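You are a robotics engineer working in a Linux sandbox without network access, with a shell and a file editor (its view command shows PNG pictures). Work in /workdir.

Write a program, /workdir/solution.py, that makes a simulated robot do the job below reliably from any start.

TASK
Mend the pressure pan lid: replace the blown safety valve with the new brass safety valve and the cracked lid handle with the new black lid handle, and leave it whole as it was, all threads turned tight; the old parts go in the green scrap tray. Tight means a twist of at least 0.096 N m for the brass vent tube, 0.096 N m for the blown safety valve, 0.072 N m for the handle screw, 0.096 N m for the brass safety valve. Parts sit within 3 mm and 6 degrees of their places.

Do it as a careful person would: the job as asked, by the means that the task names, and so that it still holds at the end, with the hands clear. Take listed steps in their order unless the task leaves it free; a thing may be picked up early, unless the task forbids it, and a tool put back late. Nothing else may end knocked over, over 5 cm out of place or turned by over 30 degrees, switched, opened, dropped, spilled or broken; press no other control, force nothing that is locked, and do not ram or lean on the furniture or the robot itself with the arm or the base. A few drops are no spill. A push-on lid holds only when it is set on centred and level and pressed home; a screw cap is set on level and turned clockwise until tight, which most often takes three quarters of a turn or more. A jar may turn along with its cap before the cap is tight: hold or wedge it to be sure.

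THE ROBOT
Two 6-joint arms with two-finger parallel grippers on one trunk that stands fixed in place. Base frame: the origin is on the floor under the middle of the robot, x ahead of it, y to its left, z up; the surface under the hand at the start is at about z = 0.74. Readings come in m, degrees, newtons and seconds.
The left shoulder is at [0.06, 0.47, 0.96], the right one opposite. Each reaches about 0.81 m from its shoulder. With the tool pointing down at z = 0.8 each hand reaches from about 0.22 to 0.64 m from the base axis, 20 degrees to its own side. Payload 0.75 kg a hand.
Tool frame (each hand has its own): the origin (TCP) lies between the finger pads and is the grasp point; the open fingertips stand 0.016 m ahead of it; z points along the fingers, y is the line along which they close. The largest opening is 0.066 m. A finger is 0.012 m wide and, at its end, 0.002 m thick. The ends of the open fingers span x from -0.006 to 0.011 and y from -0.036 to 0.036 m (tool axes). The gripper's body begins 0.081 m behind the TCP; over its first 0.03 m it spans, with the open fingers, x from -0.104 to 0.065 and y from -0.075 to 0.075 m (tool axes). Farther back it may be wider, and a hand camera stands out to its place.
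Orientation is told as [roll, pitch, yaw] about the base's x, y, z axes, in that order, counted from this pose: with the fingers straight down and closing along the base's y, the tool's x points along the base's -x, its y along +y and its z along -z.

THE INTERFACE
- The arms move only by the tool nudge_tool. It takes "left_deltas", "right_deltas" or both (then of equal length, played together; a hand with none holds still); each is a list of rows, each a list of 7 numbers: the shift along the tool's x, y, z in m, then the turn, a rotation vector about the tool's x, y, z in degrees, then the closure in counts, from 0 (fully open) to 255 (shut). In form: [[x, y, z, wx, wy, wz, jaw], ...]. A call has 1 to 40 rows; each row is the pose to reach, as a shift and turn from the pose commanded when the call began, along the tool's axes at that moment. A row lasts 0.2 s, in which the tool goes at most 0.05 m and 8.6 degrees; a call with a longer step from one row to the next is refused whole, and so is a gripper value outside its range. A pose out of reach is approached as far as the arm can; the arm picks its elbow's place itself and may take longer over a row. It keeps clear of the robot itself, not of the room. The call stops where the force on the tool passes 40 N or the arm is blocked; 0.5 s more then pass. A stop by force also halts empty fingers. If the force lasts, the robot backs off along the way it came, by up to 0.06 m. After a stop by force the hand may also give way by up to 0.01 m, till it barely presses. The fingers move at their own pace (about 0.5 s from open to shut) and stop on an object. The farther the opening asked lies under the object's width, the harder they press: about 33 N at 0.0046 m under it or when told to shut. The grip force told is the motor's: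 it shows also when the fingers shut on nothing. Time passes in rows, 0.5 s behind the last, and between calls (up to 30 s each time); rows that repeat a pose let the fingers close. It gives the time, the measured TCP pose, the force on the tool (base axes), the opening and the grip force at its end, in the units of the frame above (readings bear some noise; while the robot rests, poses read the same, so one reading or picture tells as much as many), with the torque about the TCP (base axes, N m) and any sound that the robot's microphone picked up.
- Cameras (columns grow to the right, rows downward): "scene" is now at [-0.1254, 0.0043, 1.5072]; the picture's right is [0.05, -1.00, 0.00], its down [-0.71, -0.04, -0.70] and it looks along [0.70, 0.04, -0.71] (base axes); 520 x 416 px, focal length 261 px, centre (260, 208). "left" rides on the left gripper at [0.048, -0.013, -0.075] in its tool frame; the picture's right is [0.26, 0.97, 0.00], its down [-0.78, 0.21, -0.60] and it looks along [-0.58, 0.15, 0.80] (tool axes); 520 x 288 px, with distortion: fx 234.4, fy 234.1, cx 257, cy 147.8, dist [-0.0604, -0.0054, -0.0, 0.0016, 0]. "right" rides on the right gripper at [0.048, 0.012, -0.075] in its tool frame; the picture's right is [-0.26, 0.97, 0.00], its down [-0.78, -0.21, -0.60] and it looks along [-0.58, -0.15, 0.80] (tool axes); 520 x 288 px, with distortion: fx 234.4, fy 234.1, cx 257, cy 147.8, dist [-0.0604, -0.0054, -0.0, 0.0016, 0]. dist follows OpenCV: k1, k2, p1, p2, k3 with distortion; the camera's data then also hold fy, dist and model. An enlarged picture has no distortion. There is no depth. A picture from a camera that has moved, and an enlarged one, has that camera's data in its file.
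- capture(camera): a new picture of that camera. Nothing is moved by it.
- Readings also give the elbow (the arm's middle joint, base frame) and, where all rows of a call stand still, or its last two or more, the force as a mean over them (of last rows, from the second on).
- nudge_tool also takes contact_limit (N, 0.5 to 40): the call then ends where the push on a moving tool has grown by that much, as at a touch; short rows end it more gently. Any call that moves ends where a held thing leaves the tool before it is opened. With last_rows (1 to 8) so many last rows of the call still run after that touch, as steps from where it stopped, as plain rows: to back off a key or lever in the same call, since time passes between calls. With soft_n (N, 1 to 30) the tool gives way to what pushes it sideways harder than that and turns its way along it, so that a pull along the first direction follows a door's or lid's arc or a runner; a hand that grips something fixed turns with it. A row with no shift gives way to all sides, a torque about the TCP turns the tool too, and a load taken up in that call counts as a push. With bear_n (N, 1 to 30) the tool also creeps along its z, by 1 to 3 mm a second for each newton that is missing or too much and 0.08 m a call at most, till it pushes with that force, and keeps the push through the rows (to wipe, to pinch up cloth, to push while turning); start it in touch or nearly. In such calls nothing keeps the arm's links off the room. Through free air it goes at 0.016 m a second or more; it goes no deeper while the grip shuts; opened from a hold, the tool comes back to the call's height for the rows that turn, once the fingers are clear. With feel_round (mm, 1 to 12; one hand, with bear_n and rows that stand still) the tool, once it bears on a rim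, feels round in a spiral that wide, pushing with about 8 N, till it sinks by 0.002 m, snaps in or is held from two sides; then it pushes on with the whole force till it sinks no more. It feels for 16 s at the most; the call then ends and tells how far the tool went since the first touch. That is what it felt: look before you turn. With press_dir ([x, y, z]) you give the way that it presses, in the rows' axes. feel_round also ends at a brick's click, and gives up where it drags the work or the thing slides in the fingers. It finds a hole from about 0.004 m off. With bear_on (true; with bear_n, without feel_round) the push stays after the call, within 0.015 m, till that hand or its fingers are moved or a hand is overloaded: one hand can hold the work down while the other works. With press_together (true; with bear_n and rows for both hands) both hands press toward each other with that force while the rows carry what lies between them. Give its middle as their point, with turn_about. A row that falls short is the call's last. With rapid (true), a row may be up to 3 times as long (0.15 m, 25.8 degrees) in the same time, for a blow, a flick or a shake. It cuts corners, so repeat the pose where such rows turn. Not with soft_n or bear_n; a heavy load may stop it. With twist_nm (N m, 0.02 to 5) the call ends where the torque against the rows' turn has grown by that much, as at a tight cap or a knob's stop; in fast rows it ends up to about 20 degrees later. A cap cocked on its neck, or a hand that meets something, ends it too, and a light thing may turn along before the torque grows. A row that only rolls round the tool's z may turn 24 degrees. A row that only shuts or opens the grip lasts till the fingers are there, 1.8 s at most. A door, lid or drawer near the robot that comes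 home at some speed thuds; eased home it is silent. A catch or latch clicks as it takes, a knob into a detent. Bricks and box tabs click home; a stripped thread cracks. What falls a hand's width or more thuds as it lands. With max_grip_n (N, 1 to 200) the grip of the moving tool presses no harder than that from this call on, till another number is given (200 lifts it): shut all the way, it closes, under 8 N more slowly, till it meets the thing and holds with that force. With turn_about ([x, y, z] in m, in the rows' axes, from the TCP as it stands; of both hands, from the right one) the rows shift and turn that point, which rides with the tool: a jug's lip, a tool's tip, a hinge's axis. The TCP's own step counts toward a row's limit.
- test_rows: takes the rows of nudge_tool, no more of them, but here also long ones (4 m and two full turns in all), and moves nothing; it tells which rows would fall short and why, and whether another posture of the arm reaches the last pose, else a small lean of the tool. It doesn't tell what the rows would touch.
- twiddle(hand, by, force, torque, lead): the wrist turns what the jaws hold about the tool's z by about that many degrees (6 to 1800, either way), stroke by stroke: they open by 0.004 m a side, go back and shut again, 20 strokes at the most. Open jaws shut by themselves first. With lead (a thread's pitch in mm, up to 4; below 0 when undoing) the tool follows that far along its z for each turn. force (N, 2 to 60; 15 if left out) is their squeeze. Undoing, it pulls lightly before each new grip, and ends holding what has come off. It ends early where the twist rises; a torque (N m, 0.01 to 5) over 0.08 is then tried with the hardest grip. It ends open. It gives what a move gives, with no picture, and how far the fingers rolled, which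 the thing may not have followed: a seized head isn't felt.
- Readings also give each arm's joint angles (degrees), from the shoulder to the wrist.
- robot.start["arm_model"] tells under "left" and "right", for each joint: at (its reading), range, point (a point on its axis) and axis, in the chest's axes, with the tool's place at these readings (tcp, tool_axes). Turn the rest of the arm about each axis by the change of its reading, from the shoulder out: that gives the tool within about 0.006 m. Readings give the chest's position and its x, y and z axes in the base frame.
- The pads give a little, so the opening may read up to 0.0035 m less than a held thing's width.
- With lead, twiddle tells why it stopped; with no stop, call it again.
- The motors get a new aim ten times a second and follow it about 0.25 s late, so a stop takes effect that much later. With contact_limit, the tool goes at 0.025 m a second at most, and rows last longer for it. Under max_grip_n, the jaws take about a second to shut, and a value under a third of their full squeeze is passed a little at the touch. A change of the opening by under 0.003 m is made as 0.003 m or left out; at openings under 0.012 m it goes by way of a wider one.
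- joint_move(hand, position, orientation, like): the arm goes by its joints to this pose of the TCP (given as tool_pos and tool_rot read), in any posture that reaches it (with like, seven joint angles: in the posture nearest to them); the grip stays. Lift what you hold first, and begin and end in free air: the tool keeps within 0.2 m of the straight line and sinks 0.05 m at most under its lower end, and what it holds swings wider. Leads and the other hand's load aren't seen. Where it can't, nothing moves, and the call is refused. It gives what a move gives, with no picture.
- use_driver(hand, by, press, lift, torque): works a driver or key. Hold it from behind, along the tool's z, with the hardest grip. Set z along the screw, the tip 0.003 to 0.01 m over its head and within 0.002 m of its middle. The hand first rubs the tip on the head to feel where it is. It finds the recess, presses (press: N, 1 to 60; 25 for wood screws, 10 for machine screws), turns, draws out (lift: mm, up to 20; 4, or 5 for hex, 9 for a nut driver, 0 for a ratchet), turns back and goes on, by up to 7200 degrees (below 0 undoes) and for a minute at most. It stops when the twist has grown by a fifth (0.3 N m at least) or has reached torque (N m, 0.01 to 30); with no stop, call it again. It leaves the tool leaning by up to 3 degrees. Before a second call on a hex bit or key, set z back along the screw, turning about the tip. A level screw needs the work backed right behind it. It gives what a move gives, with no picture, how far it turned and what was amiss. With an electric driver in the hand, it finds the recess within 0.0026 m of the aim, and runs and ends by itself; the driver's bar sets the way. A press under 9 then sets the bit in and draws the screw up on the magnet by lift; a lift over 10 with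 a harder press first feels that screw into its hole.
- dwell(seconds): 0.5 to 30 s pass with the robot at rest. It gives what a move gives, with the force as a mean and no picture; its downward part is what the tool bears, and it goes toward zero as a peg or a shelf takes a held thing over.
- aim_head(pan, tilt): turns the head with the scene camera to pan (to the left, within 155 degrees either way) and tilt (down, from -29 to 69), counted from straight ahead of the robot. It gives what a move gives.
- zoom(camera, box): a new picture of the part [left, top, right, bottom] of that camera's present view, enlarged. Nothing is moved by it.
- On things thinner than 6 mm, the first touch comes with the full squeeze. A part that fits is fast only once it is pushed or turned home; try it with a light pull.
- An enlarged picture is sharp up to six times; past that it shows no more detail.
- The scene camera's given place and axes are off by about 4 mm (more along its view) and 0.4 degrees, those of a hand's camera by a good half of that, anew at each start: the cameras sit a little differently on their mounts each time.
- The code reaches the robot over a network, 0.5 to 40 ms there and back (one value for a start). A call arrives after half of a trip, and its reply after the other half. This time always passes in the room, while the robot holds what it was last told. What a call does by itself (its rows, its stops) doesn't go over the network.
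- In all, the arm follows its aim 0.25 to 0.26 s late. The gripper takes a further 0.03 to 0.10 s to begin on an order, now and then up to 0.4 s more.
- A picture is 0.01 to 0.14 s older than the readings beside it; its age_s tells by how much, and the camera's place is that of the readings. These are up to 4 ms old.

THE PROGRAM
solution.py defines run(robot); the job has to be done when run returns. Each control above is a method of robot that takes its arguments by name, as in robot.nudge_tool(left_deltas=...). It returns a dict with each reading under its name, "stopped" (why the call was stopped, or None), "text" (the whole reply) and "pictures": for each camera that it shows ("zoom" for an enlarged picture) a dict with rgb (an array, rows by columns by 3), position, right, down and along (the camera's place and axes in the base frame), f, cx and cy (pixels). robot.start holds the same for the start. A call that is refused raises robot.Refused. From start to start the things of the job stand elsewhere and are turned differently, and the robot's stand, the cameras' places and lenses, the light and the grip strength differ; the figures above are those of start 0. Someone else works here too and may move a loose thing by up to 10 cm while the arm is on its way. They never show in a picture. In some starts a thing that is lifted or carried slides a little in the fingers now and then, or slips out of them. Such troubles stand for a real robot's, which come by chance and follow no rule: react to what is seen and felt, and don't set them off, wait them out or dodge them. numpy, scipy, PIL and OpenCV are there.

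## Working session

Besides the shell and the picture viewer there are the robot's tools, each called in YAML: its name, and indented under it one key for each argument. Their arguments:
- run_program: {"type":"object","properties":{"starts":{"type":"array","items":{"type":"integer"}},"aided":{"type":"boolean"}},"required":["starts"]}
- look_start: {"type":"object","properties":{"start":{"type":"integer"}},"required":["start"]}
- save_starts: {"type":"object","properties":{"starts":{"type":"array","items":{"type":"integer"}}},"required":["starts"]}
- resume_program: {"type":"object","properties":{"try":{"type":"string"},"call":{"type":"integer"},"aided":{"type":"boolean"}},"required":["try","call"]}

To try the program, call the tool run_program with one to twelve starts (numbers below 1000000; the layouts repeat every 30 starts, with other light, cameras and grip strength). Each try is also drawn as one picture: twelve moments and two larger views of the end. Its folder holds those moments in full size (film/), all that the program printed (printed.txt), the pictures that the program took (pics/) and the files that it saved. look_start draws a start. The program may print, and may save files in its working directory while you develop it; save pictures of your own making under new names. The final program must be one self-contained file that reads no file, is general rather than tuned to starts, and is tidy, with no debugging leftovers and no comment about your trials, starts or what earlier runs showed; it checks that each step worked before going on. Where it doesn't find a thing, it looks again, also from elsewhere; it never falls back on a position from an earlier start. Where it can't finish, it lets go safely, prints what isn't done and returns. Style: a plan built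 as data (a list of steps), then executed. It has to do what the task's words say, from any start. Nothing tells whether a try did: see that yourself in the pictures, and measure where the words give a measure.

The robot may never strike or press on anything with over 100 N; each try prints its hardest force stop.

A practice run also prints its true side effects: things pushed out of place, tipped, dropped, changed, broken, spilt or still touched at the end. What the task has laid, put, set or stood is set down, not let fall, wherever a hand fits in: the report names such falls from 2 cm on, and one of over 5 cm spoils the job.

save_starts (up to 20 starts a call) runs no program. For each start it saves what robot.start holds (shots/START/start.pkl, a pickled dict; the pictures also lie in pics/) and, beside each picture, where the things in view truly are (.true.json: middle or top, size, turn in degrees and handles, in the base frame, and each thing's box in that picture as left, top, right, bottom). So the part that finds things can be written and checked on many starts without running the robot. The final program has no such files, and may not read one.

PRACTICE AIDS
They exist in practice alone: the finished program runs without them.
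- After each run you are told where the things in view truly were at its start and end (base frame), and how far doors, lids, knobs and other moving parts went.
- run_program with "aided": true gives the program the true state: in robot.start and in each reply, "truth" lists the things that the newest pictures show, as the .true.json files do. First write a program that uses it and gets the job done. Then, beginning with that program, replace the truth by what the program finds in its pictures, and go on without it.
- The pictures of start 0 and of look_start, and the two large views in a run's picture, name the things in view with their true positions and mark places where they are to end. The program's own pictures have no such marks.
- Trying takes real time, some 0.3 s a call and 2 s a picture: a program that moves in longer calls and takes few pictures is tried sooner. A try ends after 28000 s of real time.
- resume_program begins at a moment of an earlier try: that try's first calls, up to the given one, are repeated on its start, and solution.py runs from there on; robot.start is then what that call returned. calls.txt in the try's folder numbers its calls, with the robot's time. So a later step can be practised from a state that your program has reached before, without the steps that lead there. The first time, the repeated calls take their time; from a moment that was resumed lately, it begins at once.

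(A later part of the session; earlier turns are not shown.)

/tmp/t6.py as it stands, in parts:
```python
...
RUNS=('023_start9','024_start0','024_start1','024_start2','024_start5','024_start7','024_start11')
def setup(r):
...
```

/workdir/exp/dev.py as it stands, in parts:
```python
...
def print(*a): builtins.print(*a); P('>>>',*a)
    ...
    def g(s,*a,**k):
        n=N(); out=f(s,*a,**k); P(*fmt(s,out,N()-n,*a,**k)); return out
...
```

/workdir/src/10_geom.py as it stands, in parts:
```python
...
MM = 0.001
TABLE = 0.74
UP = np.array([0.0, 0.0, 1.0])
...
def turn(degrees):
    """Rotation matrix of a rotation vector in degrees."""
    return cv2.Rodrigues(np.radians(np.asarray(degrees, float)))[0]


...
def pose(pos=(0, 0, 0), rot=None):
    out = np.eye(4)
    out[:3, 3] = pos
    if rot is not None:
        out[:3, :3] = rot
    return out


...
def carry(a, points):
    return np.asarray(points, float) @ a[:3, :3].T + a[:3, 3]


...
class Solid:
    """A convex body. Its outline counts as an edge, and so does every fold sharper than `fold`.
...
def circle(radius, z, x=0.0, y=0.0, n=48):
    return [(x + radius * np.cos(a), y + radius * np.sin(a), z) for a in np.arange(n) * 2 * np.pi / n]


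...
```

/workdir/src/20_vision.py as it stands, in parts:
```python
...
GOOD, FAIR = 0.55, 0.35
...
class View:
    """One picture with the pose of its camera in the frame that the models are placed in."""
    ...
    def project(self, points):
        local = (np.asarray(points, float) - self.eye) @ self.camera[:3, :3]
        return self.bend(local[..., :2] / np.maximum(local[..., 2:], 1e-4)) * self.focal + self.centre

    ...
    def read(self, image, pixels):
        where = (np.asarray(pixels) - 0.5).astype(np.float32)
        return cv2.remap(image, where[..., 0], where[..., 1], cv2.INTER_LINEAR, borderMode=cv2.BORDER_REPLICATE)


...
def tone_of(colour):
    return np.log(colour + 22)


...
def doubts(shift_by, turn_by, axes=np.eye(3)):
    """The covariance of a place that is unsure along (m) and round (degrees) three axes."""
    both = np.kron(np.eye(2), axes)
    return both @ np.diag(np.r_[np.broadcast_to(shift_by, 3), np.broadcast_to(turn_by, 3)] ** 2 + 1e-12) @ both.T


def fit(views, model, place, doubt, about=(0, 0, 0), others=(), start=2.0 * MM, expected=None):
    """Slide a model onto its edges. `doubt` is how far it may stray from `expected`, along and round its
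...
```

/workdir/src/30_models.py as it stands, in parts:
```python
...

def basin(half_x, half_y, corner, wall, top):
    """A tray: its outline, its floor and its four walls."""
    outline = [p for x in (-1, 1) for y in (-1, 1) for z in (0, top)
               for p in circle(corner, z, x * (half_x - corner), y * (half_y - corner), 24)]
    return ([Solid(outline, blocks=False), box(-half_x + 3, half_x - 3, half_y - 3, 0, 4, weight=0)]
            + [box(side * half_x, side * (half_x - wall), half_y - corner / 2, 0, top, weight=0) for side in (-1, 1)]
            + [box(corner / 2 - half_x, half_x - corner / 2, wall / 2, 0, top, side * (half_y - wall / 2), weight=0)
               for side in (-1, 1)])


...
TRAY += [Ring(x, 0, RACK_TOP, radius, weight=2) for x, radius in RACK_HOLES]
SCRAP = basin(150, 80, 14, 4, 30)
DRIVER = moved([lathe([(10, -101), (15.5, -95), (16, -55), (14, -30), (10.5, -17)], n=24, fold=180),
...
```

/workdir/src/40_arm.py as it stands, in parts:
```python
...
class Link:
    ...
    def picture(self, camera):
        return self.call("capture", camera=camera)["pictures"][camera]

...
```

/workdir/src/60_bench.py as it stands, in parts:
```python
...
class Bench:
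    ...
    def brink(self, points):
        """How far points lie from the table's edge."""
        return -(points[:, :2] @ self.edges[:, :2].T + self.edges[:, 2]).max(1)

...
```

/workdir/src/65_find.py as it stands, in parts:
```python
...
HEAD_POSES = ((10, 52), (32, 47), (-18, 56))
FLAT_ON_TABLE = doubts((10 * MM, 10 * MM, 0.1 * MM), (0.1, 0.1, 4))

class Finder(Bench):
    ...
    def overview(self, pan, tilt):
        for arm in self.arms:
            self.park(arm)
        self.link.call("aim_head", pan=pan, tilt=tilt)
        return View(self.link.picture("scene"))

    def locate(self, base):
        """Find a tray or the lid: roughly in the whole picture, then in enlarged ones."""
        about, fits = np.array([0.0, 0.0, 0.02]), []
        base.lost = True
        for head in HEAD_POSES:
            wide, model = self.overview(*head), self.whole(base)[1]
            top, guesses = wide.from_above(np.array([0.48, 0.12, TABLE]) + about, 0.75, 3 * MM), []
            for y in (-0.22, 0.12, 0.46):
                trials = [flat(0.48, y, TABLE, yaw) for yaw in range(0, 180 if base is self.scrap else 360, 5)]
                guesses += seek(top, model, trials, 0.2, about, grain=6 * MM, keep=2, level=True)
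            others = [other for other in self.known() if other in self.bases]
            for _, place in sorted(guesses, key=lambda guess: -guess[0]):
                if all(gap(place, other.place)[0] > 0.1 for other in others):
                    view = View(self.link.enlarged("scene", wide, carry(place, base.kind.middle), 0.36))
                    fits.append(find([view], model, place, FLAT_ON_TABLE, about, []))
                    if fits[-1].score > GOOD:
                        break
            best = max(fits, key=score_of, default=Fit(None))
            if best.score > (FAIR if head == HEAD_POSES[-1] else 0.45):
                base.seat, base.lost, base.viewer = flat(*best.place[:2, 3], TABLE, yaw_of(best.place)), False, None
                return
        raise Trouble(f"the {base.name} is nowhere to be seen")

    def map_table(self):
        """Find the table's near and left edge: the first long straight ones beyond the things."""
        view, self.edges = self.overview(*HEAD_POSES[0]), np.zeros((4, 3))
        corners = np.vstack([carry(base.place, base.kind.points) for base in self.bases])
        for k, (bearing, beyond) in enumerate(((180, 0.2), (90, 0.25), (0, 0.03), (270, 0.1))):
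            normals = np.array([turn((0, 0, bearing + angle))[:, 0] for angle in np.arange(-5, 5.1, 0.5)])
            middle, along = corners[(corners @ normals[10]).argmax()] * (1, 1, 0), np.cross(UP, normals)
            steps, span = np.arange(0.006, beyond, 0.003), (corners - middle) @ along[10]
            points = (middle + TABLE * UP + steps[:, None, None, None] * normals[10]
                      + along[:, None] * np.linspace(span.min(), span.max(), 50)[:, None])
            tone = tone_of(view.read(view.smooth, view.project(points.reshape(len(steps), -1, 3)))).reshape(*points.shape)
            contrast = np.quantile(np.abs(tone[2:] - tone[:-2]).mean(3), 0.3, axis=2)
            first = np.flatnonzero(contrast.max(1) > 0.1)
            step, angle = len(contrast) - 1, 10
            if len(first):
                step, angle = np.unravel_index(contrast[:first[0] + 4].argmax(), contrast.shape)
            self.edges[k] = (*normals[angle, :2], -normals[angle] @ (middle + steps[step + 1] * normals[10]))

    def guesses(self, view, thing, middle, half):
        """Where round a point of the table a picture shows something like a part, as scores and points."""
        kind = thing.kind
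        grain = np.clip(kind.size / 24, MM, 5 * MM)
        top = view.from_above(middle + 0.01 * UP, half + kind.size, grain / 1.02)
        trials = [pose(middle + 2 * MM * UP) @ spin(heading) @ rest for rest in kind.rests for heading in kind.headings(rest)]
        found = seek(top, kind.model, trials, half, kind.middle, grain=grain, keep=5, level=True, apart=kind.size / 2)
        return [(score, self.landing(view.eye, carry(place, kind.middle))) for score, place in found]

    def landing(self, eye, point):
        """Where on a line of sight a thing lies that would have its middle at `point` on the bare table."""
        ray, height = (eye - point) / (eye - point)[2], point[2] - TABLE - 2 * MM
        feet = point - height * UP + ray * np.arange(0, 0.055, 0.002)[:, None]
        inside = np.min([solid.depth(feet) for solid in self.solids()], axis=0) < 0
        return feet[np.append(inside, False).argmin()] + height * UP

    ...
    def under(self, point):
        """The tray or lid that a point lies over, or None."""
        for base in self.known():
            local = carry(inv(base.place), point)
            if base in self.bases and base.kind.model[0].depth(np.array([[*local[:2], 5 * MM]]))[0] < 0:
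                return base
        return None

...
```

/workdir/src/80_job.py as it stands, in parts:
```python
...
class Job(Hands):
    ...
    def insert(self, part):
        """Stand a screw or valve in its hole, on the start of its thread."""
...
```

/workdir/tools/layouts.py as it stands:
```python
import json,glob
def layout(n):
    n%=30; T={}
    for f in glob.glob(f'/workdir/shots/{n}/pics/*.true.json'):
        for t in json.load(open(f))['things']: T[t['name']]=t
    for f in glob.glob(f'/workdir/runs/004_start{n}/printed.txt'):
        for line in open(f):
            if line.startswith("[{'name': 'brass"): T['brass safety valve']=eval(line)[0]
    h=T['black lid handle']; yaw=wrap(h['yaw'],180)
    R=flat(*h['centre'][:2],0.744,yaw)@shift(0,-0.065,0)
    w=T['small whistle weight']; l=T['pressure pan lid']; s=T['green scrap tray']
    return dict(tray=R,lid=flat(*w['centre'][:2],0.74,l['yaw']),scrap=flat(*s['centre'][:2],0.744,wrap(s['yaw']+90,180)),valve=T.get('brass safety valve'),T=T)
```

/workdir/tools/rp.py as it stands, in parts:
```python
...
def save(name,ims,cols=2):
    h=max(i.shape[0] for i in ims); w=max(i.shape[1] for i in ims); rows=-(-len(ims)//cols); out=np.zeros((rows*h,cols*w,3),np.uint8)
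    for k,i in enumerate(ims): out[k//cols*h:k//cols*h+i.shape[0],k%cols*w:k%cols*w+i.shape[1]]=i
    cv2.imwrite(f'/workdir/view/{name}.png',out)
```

View /workdir/view/a.png

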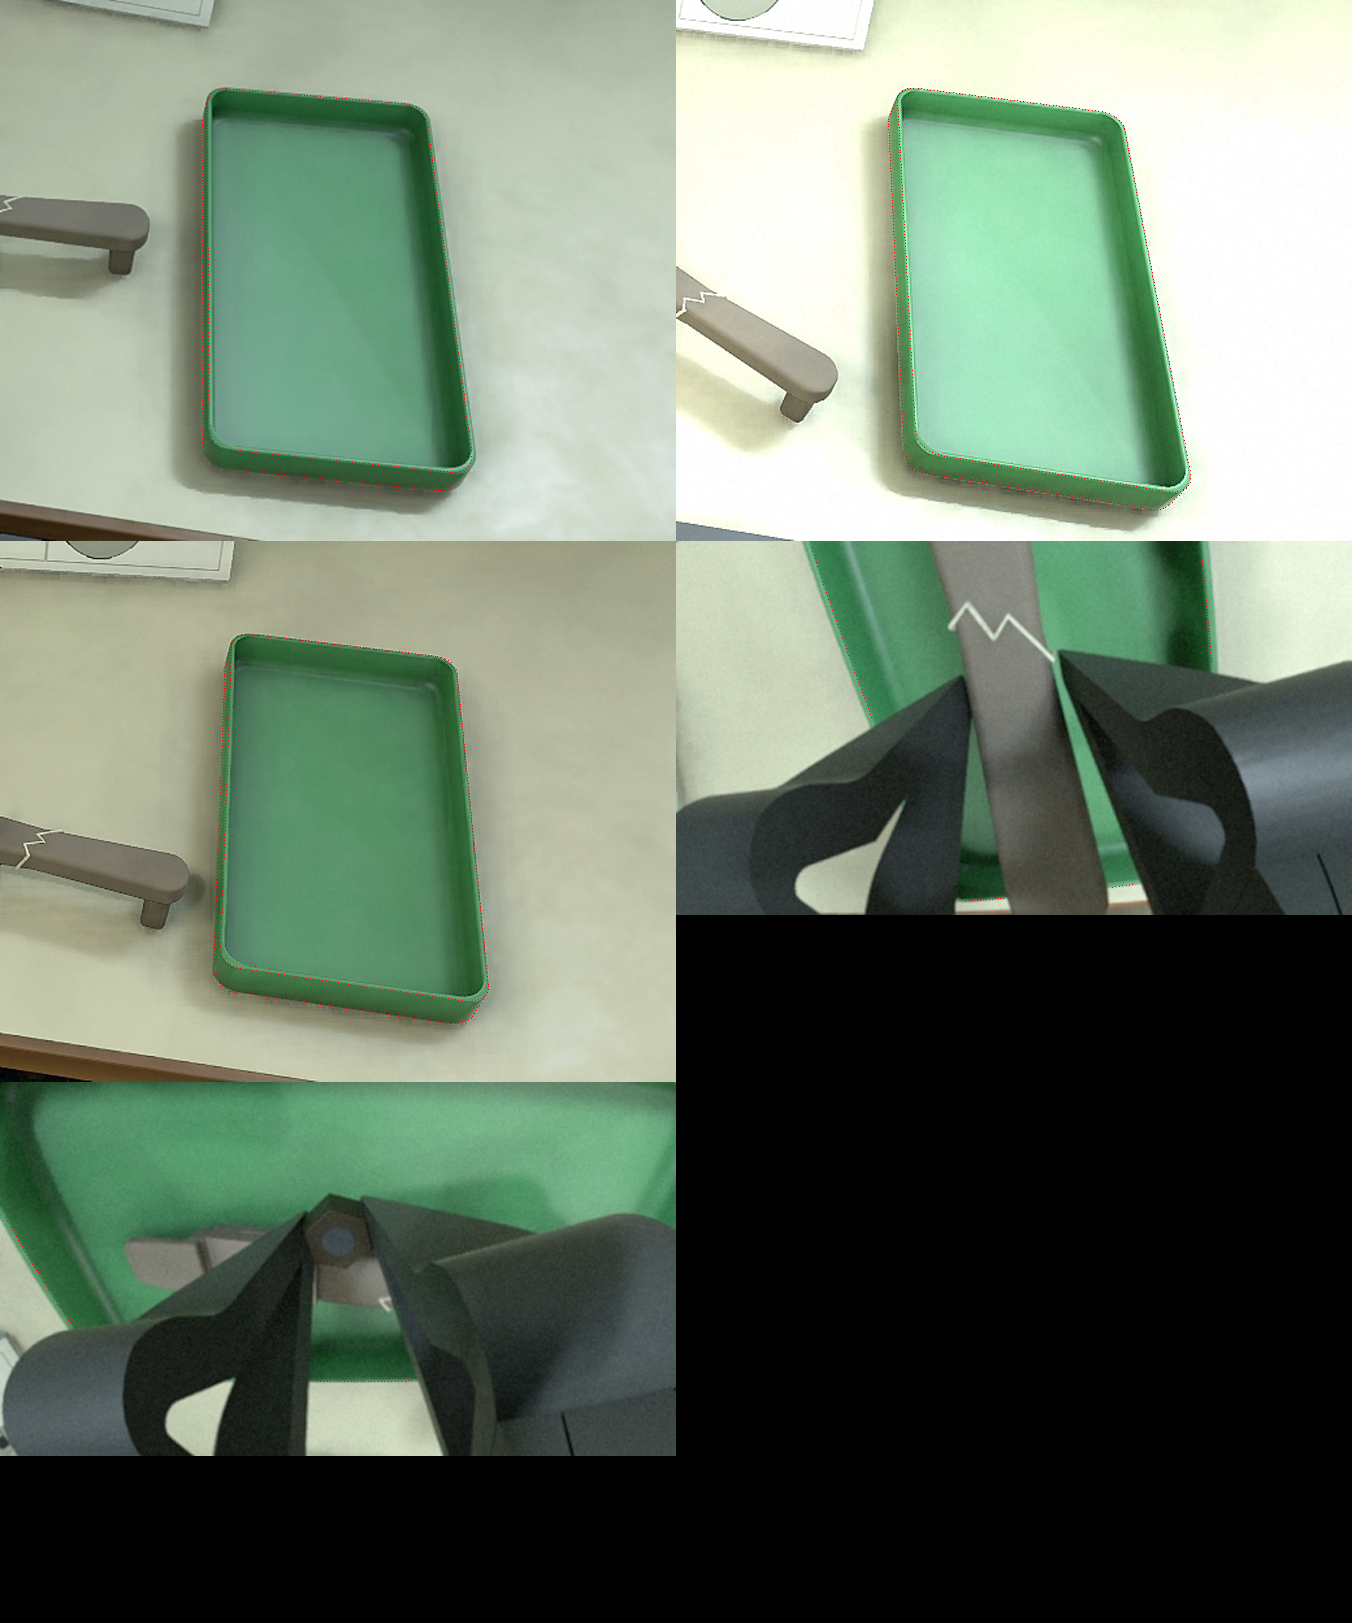

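```bash
cd /workdir && python3 - <<'E'
p='/workdir/src/30_models.py'; s=open(p).read()
s=s.replace('''def basin(half_x, half_y, corner, wall, top):
    """A tray: its outline, its floor and its four walls."""
    outline = [p for x in (-1, 1) for y in (-1, 1) for z in (0, top)
               for p in circle(corner, z, x * (half_x - corner), y * (half_y - corner), 24)]
    return ([Solid(outline, blocks=False),''','''def basin(half_x, half_y, corner, wall, top, chamfer=0):
    """A tray: its outline, its floor and its four walls."""
    outline = [p for x in (-1, 1) for y in (-1, 1) for z, inset in ((0, chamfer), (2 * chamfer, 0), (top, 0))
               for p in circle(corner - inset, z, x * (half_x - corner), y * (half_y - corner), 24)]
    return ([Solid(outline, fold=60, blocks=False),''')
s=s.replace("SCRAP = basin(150, 80, 14, 4, 30)","SCRAP = basin(149.3, 79.2, 14, 4, 29, 2)")
open(p,'w').write(s)
p='/workdir/src/65_find.py'; s=open(p).read()
s=s.replace("doubts((10 * MM, 10 * MM, 0.1 * MM), (0.1, 0.1, 4))","doubts((10 * MM, 10 * MM, 5 * MM), (0.3, 0.3, 4))")
s=s.replace("if fits[-1].score > GOOD:","if fits[-1].score > 0.65:").replace("(FAIR if head == HEAD_POSES[-1] else 0.45)","(FAIR if head == HEAD_POSES[-1] else GOOD)")
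a=s.index("    def map_table"); b=s.index("    def guesses")
s=s[:a]+'''    def map_table(self):
        """Find the table's near and left edge: the first long straight ones beyond the things. Behind them and
        to their right, only a little more room is counted on."""
        view = self.overview(*HEAD_POSES[0])
        corners = np.vstack([carry(base.place, base.kind.points) for base in self.bases]) * (1, 1, 0) + TABLE * UP
        low, high = corners.min(0), corners.max(0)
        edges = [(1, 0, -high[0] - 0.03), (0, -1, low[1] - 0.1)]
        for bearing, corner, span in ((180, low, low[1] - high[1]), (90, (low[0], high[1], TABLE), low[0] - high[0] - 0.25)):
            normals = np.array([turn((0, 0, bearing + angle))[:, 0] for angle in np.arange(-5, 5.1, 0.5)])
            starts = corner + np.arange(-0.03, 0.25, 0.003)[:, None] * turn((0, 0, bearing))[:, 0]
            lines = (np.cross(UP, normals)[:, None] * np.linspace(0, span, 50)[:, None]).reshape(-1, 3)
            tone = tone_of(view.read(view.smooth, view.project(starts[:, None] + lines))).reshape(len(starts), len(normals), -1, 3)
            contrast = np.quantile(np.abs(tone[2:] - tone[:-2]).mean(3), 0.15, axis=2)
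            first = np.append(np.flatnonzero(contrast.max(1) > 0.08), 12)[0]
            step, angle = np.unravel_index(contrast[:first + 4].argmax(), contrast.shape)
            edges.append((*normals[angle, :2], -normals[angle] @ starts[step + 1]))
        self.edges = np.array(edges)

'''+s[b:]
open(p,'w').write(s)
E
python3 /tmp/t6.py
cat > /tmp/t8.py <<'E'
import sys; sys.argv=sys.argv[:1]; sys.path.insert(0,'/tmp')
from t6 import *
np.set_printoptions(precision=2)
for r in RUNS:
    R,J,wide,zooms=setup(r); L=layout(int(r.split('start')[1]))
    for b in J.bases: J.locate(b)
    J.map_table(); true=np.array(L['valve']['centre'])
    for name in ('new valve','inner screw','guard'):
        t=time.time(); G=[]
        for n,p in zip(zooms[3:9],product((0.33,0.56),(0.18,0.38,0.58))):
            G+=J.guesses(View(R.picture(n)),J.things[name],np.r_[p,TABLE],0.11)
        G.sort(key=lambda g:-g[0]); base=lambda p: (J.under(p).name[:4] if J.under(p) else '-')
        print(r,name,L['valve']['tilt'],' '.join('%.2f(%s)'%(s,'%.0f!'%(np.linalg.norm(p-true)*1e3) if np.linalg.norm(p-true)<0.03 else base(p)) for s,p in G[:9]),'%.1fs'%(time.time()-t))
E
python3 /tmp/t8.py
```

```text
023_start9 lid [0.66, 0.67, 0.66] [-1.  3.] 0.7 | tray [0.77, 0.77, 0.77] [4. 4.] 0.7 | scrap [0.85, 0.52, 0.85] [6. 5.] 0.1
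[[1000.0, 0.0, -689.0], [0.0, -1000.0, -326.0], [-1000.0, -9.0, 291.0], [-9.0, 1000.0, -659.0]]
024_start0 lid [0.73, 0.73, 0.73] [ 9. -4.] -0.0 | tray [0.77, 0.77, 0.77] [13. -3.] -0.7 | scrap [0.91, 0.94, 0.94] [11. -6.] -0.4
[[1000.0, 0.0, -662.0], [0.0, -1000.0, -456.0], [-1000.0, -9.0, 246.0], [0.0, 1000.0, -608.0]]
024_start1 lid [0.7, 0.7, 0.7] [-0.  5.] -0.2 | tray [0.77, 0.79, 0.79] [3. 9.] -0.1 | scrap [0.95, 0.94, 0.75] [-0.  5.] 0.3
[[1000.0, 0.0, -680.0], [0.0, -1000.0, -424.0], [-1000.0, 0.0, 292.0], [-17.0, 1000.0, -617.0]]
024_start2 lid [0.73, 0.73, 0.74] [ 1. -5.] -0.1 | tray [0.78, 0.78, 0.78] [ 3. -4.] 0.3 | scrap [0.99, 0.99, 0.99] [-1. -4.] 0.2
[[1000.0, 0.0, -648.0], [0.0, -1000.0, -438.0], [-1000.0, -9.0, 240.0], [0.0, 1000.0, -608.0]]
024_start5 lid [0.71, 0.7, 0.71] [-3.  7.] 0.1 | tray [0.78, 0.78, 0.78] [ 4. 14.] 0.5 | scrap [0.98, 0.97, 0.98] [7. 7.] 0.6
[[1000.0, 0.0, -651.0], [0.0, -1000.0, -330.0], [-1000.0, -9.0, 241.0], [-9.0, 1000.0, -729.0]]
024_start7 lid [0.68, 0.68, 0.68] [-2. -6.] 0.3 | tray [0.87, 0.87, 0.87] [ 2. -5.] -0.1 | scrap [0.87, 0.87, 0.87] [ 2. -8.] -0.1
[[1000.0, 0.0, -604.0], [0.0, -1000.0, -480.0], [-1000.0, 0.0, 217.0], [-9.0, 1000.0, -552.0]]
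024_start11 lid [0.71, 0.71, 0.7] [ 4. -3.] 0.2 | tray [0.77, 0.78, 0.78] [ 8. -1.] -0.1 | scrap [0.98, 0.98, 0.98] [ 2. -4.] -0.2
[[1000.0, 0.0, -737.0], [0.0, -1000.0, -374.0], [-1000.0, 0.0, 344.0], [-9.0, 1000.0, -664.0]]
023_start9 new valve 90 0.27(10!) 0.27(lid) 0.25(-) 0.25(-) 0.25(-) 0.24(-) 0.24(-) 0.23(-) 0.23(lid) 1.7s
023_start9 inner screw 90 0.31(lid) 0.28(-) 0.27(-) 0.26(repa) 0.26(-) 0.25(lid) 0.25(repa) 0.25(repa) 0.24(repa) 1.1s
023_start9 guard 90 0.34(-) 0.32(-) 0.31(repa) 0.31(-) 0.30(-) 0.27(repa) 0.27(-) 0.27(repa) 0.26(lid) 3.7sTraceback (most recent call last):
  File "/tmp/t8.py", line 7, in <module>
    J.map_table(); true=np.array(L['valve']['centre'])
                                 ~~~~~~~~~~^^^^^^^^^^
TypeError: 'NoneType' object is not subscriptable
```

View /workdir/view/tops.png

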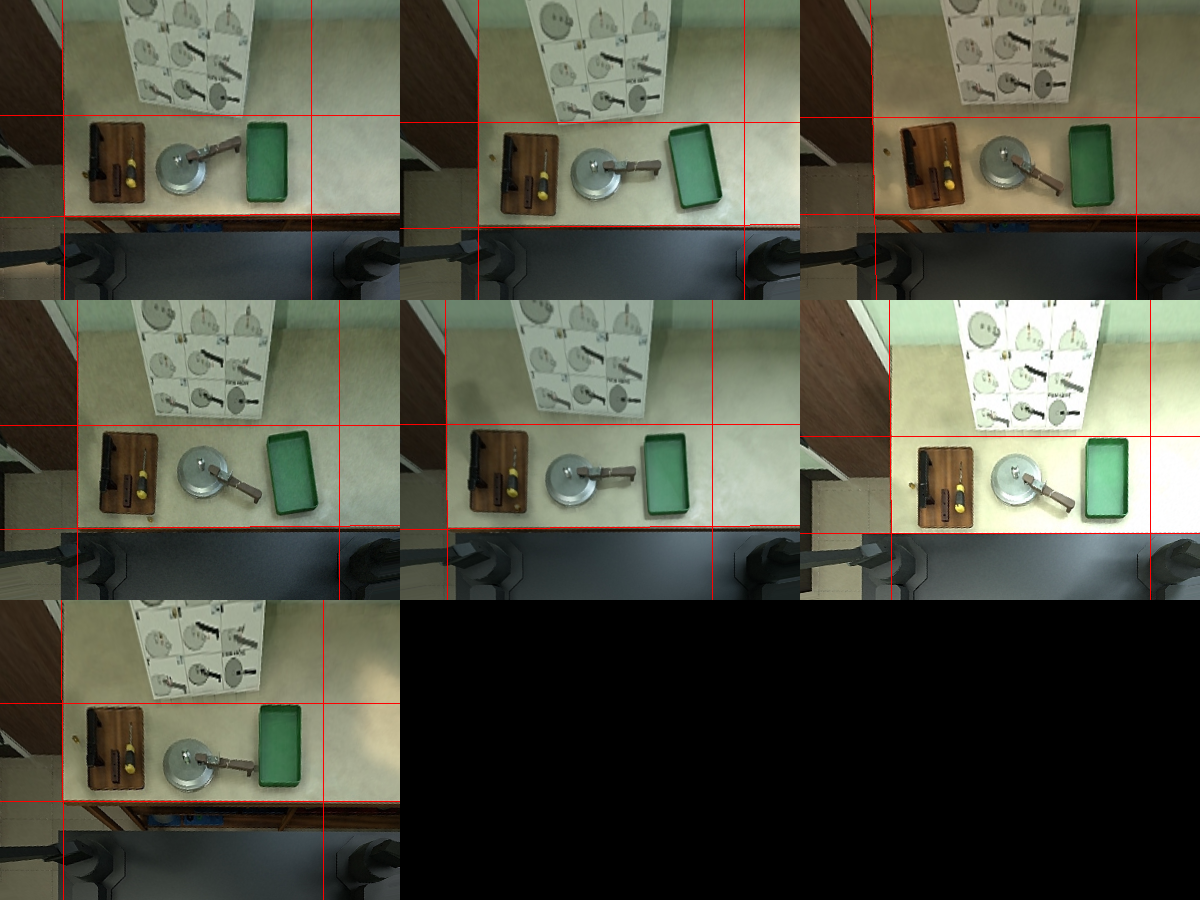

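```bash
cd /workdir && cat > /tmp/t8.py <<'E'
import sys; sys.argv=sys.argv[:1]; sys.path.insert(0,'/tmp')
from t6 import *
np.set_printoptions(precision=2)
ims=[]
for r in RUNS:
    R,J,wide,zooms=setup(r)
    for b in J.bases: J.locate(b)
    J.map_table(); tv=[l for l in R.looks if l['f']=='search'][0]['true']; true=np.array(tv['centre'])
    for name in ('new valve',):
        t=time.time(); G=[]
        for n,p in zip(zooms[3:9],product((0.33,0.56),(0.18,0.38,0.58))):
            v=View(R.picture(n)); G+=[(s,q,v) for s,q in J.guesses(v,J.things[name],np.r_[p,TABLE],0.11) if J.brink(q[None])[0]>0]
        G.sort(key=lambda g:-g[0]); base=lambda p: (J.under(p).name[:4] if J.under(p) else '-')
        print(r,name,tv['tilt'],' '.join('%.2f(%s)'%(s,'%.0f!'%(np.linalg.norm(p-true)*1e3) if np.linalg.norm(p-true)<0.03 else base(p)) for s,p,v in G[:9]),'%.1fs'%(time.time()-t))
        for s,p,v in G[:8]:
            u=v.project(p); c=cv2.getRectSubPix(v.rgb,(70,70),tuple(map(float,u))); ims.append(cv2.resize(c[...,::-1],None,fx=2,fy=2))
save('a',ims,8)
E
python3 /tmp/t8.py
```

```text
023_start9 new valve 90 0.27(10!) 0.27(lid) 0.25(-) 0.23(lid) 0.22(-) 0.22(lid) 0.21(repa) 0.18(repa) 0.18(repa) 2.2s
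024_start0 new valve 0 0.31(12!) 0.24(-) 0.23(lid) 0.22(lid) 0.21(repa) 0.19(-) 0.17(repa) 0.17(repa) 0.17(repa) 1.7s
024_start1 new valve 0 0.34(6!) 0.23(lid) 0.23(repa) 0.23(repa) 0.22(repa) 0.21(repa) 0.19(repa) 0.19(repa) 0.18(repa) 2.5s
024_start2 new valve 0 0.32(8!) 0.23(lid) 0.20(repa) 0.18(10!) 0.17(repa) 0.17(-) 0.16(repa) 0.16(repa) 0.16(-) 1.6s
024_start5 new valve 0 0.28(10!) 0.27(-) 0.21(repa) 0.20(repa) 0.20(repa) 0.20(repa) 0.19(-) 0.19(repa) 0.19(repa) 1.8s
024_start7 new valve 0 0.34(13!) 0.23(repa) 0.20(repa) 0.19(repa) 0.19(repa) 0.19(repa) 0.19(repa) 0.19(7!) 0.18(repa) 1.7s
024_start11 new valve 0 0.36(8!) 0.21(lid) 0.18(lid) 0.17(repa) 0.17(25!) 0.17(lid) 0.17(repa) 0.17(repa) 0.16(-) 1.7s
```

View /workdir/view/a.png

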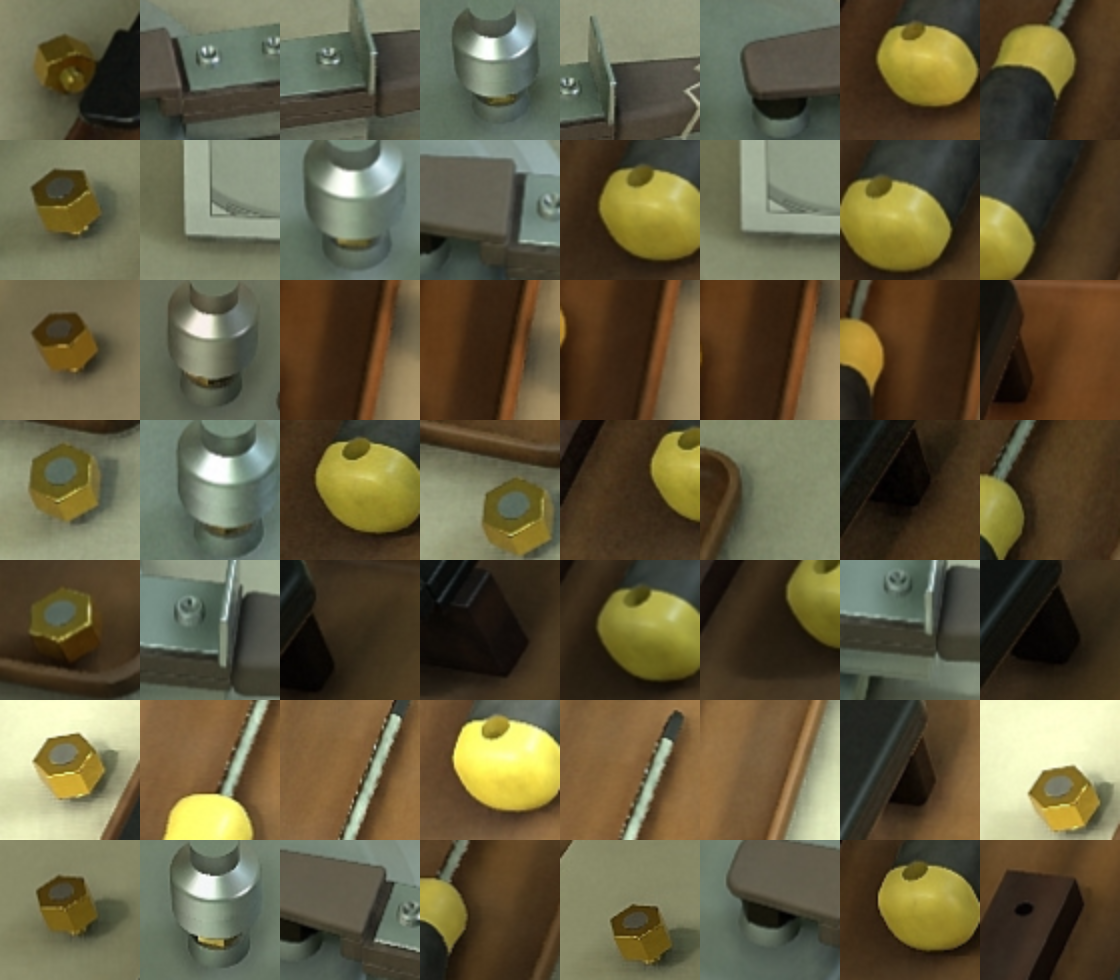

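```bash
cd /workdir && python3 - <<'E'
p='/workdir/src/65_find.py'; s=open(p).read()
s=s.replace('''        return [(score, self.landing(view.eye, carry(place, kind.middle))) for score, place in found]
''','''        guesses = []
        for score, place in found:
            point = self.landing(view.eye, carry(place, kind.middle))
            place = pose(point - carry(place, kind.middle)) @ place
            seen = fit([view], kind.model, place, doubts(3 * MM, 12), kind.middle, start=2 * grain)
            guesses.append((score + seen.score, point))
        return guesses
''')
open(p,'w').write(s)
E
sed -i "s/for name in ('new valve',):/for name in ('new valve','inner screw','guard'):/" /tmp/t8.py; python3 /tmp/t8.py
```

```text
023_start9 new valve 90 1.08(10!) 0.98(-) 0.80(lid) 0.72(lid) 0.72(lid) 0.68(-) 0.68(repa) 0.67(repa) 0.53(-) 2.9s
023_start9 inner screw 90 1.00(-) 0.98(-) 0.86(lid) 0.83(11!) 0.81(-) 0.81(-) 0.80(lid) 0.79(-) 0.78(repa) 1.9s
023_start9 guard 90 0.93(-) 0.92(-) 0.90(-) 0.87(lid) 0.86(-) 0.80(repa) 0.78(repa) 0.77(lid) 0.76(repa) 4.1s
024_start0 new valve 0 1.23(12!) 0.74(-) 0.73(-) 0.73(repa) 0.67(lid) 0.65(repa) 0.64(repa) 0.64(repa) 0.64(lid) 2.8s
024_start0 inner screw 0 1.03(repa) 0.91(repa) 0.85(lid) 0.85(-) 0.84(-) 0.80(15!) 0.77(25!) 0.76(lid) 0.74(repa) 1.9s
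024_start0 guard 0 0.85(-) 0.81(repa) 0.78(-) 0.73(repa) 0.73(repa) 0.73(repa) 0.71(repa) 0.71(repa) 0.70(repa) 4.1s
024_start1 new valve 0 1.26(6!) 0.69(repa) 0.68(lid) 0.60(repa) 0.59(repa) 0.58(repa) 0.58(repa) 0.57(repa) 0.55(24!) 2.0s
024_start1 inner screw 0 0.84(repa) 0.80(-) 0.80(repa) 0.79(repa) 0.75(-) 0.75(repa) 0.70(repa) 0.69(15!) 0.68(repa) 1.4s
024_start1 guard 0 0.94(repa) 0.85(repa) 0.84(repa) 0.83(repa) 0.83(repa) 0.83(repa) 0.82(repa) 0.82(repa) 0.81(repa) 3.0s
024_start2 new valve 0 1.22(8!) 0.67(repa) 0.67(repa) 0.65(lid) 0.65(repa) 0.60(10!) 0.59(repa) 0.58(repa) 0.57(-) 2.8s
024_start2 inner screw 0 0.96(repa) 0.85(repa) 0.85(repa) 0.85(repa) 0.82(-) 0.78(repa) 0.77(repa) 0.75(repa) 0.74(repa) 1.9s
024_start2 guard 0 0.84(-) 0.82(-) 0.81(repa) 0.78(repa) 0.78(repa) 0.77(repa) 0.76(19!) 0.76(repa) 0.76(-) 4.1s
024_start5 new valve 0 1.18(10!) 0.87(-) 0.73(repa) 0.69(-) 0.64(-) 0.63(lid) 0.62(lid) 0.62(lid) 0.60(repa) 2.3s
024_start5 inner screw 0 1.04(-) 1.01(-) 0.97(lid) 0.97(repa) 0.90(-) 0.88(repa) 0.84(lid) 0.82(lid) 0.80(repa) 1.4s
024_start5 guard 0 0.87(-) 0.83(-) 0.82(repa) 0.81(-) 0.77(-) 0.75(-) 0.75(repa) 0.72(-) 0.71(lid) 3.1s
024_start7 new valve 0 1.28(13!) 0.92(7!) 0.73(repa) 0.70(repa) 0.65(7!) 0.61(repa) 0.60(7!) 0.59(repa) 0.59(repa) 2.1s
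024_start7 inner screw 0 0.87(repa) 0.87(repa) 0.86(repa) 0.83(repa) 0.83(repa) 0.83(repa) 0.78(repa) 0.78(repa) 0.75(5!) 1.6s
024_start7 guard 0 0.95(repa) 0.90(repa) 0.85(repa) 0.82(repa) 0.81(repa) 0.81(repa) 0.80(repa) 0.77(repa) 0.77(repa) 3.0s
024_start11 new valve 0 1.25(8!) 0.66(lid) 0.66(lid) 0.63(repa) 0.61(25!) 0.60(repa) 0.58(lid) 0.58(lid) 0.57(repa) 2.6s
024_start11 inner screw 0 1.01(-) 0.96(lid) 0.88(lid) 0.85(repa) 0.85(-) 0.82(lid) 0.80(repa) 0.77(-) 0.75(lid) 1.5s
024_start11 guard 0 0.91(lid) 0.85(repa) 0.74(repa) 0.73(lid) 0.73(repa) 0.72(repa) 0.72(repa) 0.70(repa) 0.70(repa) 3.0s
```

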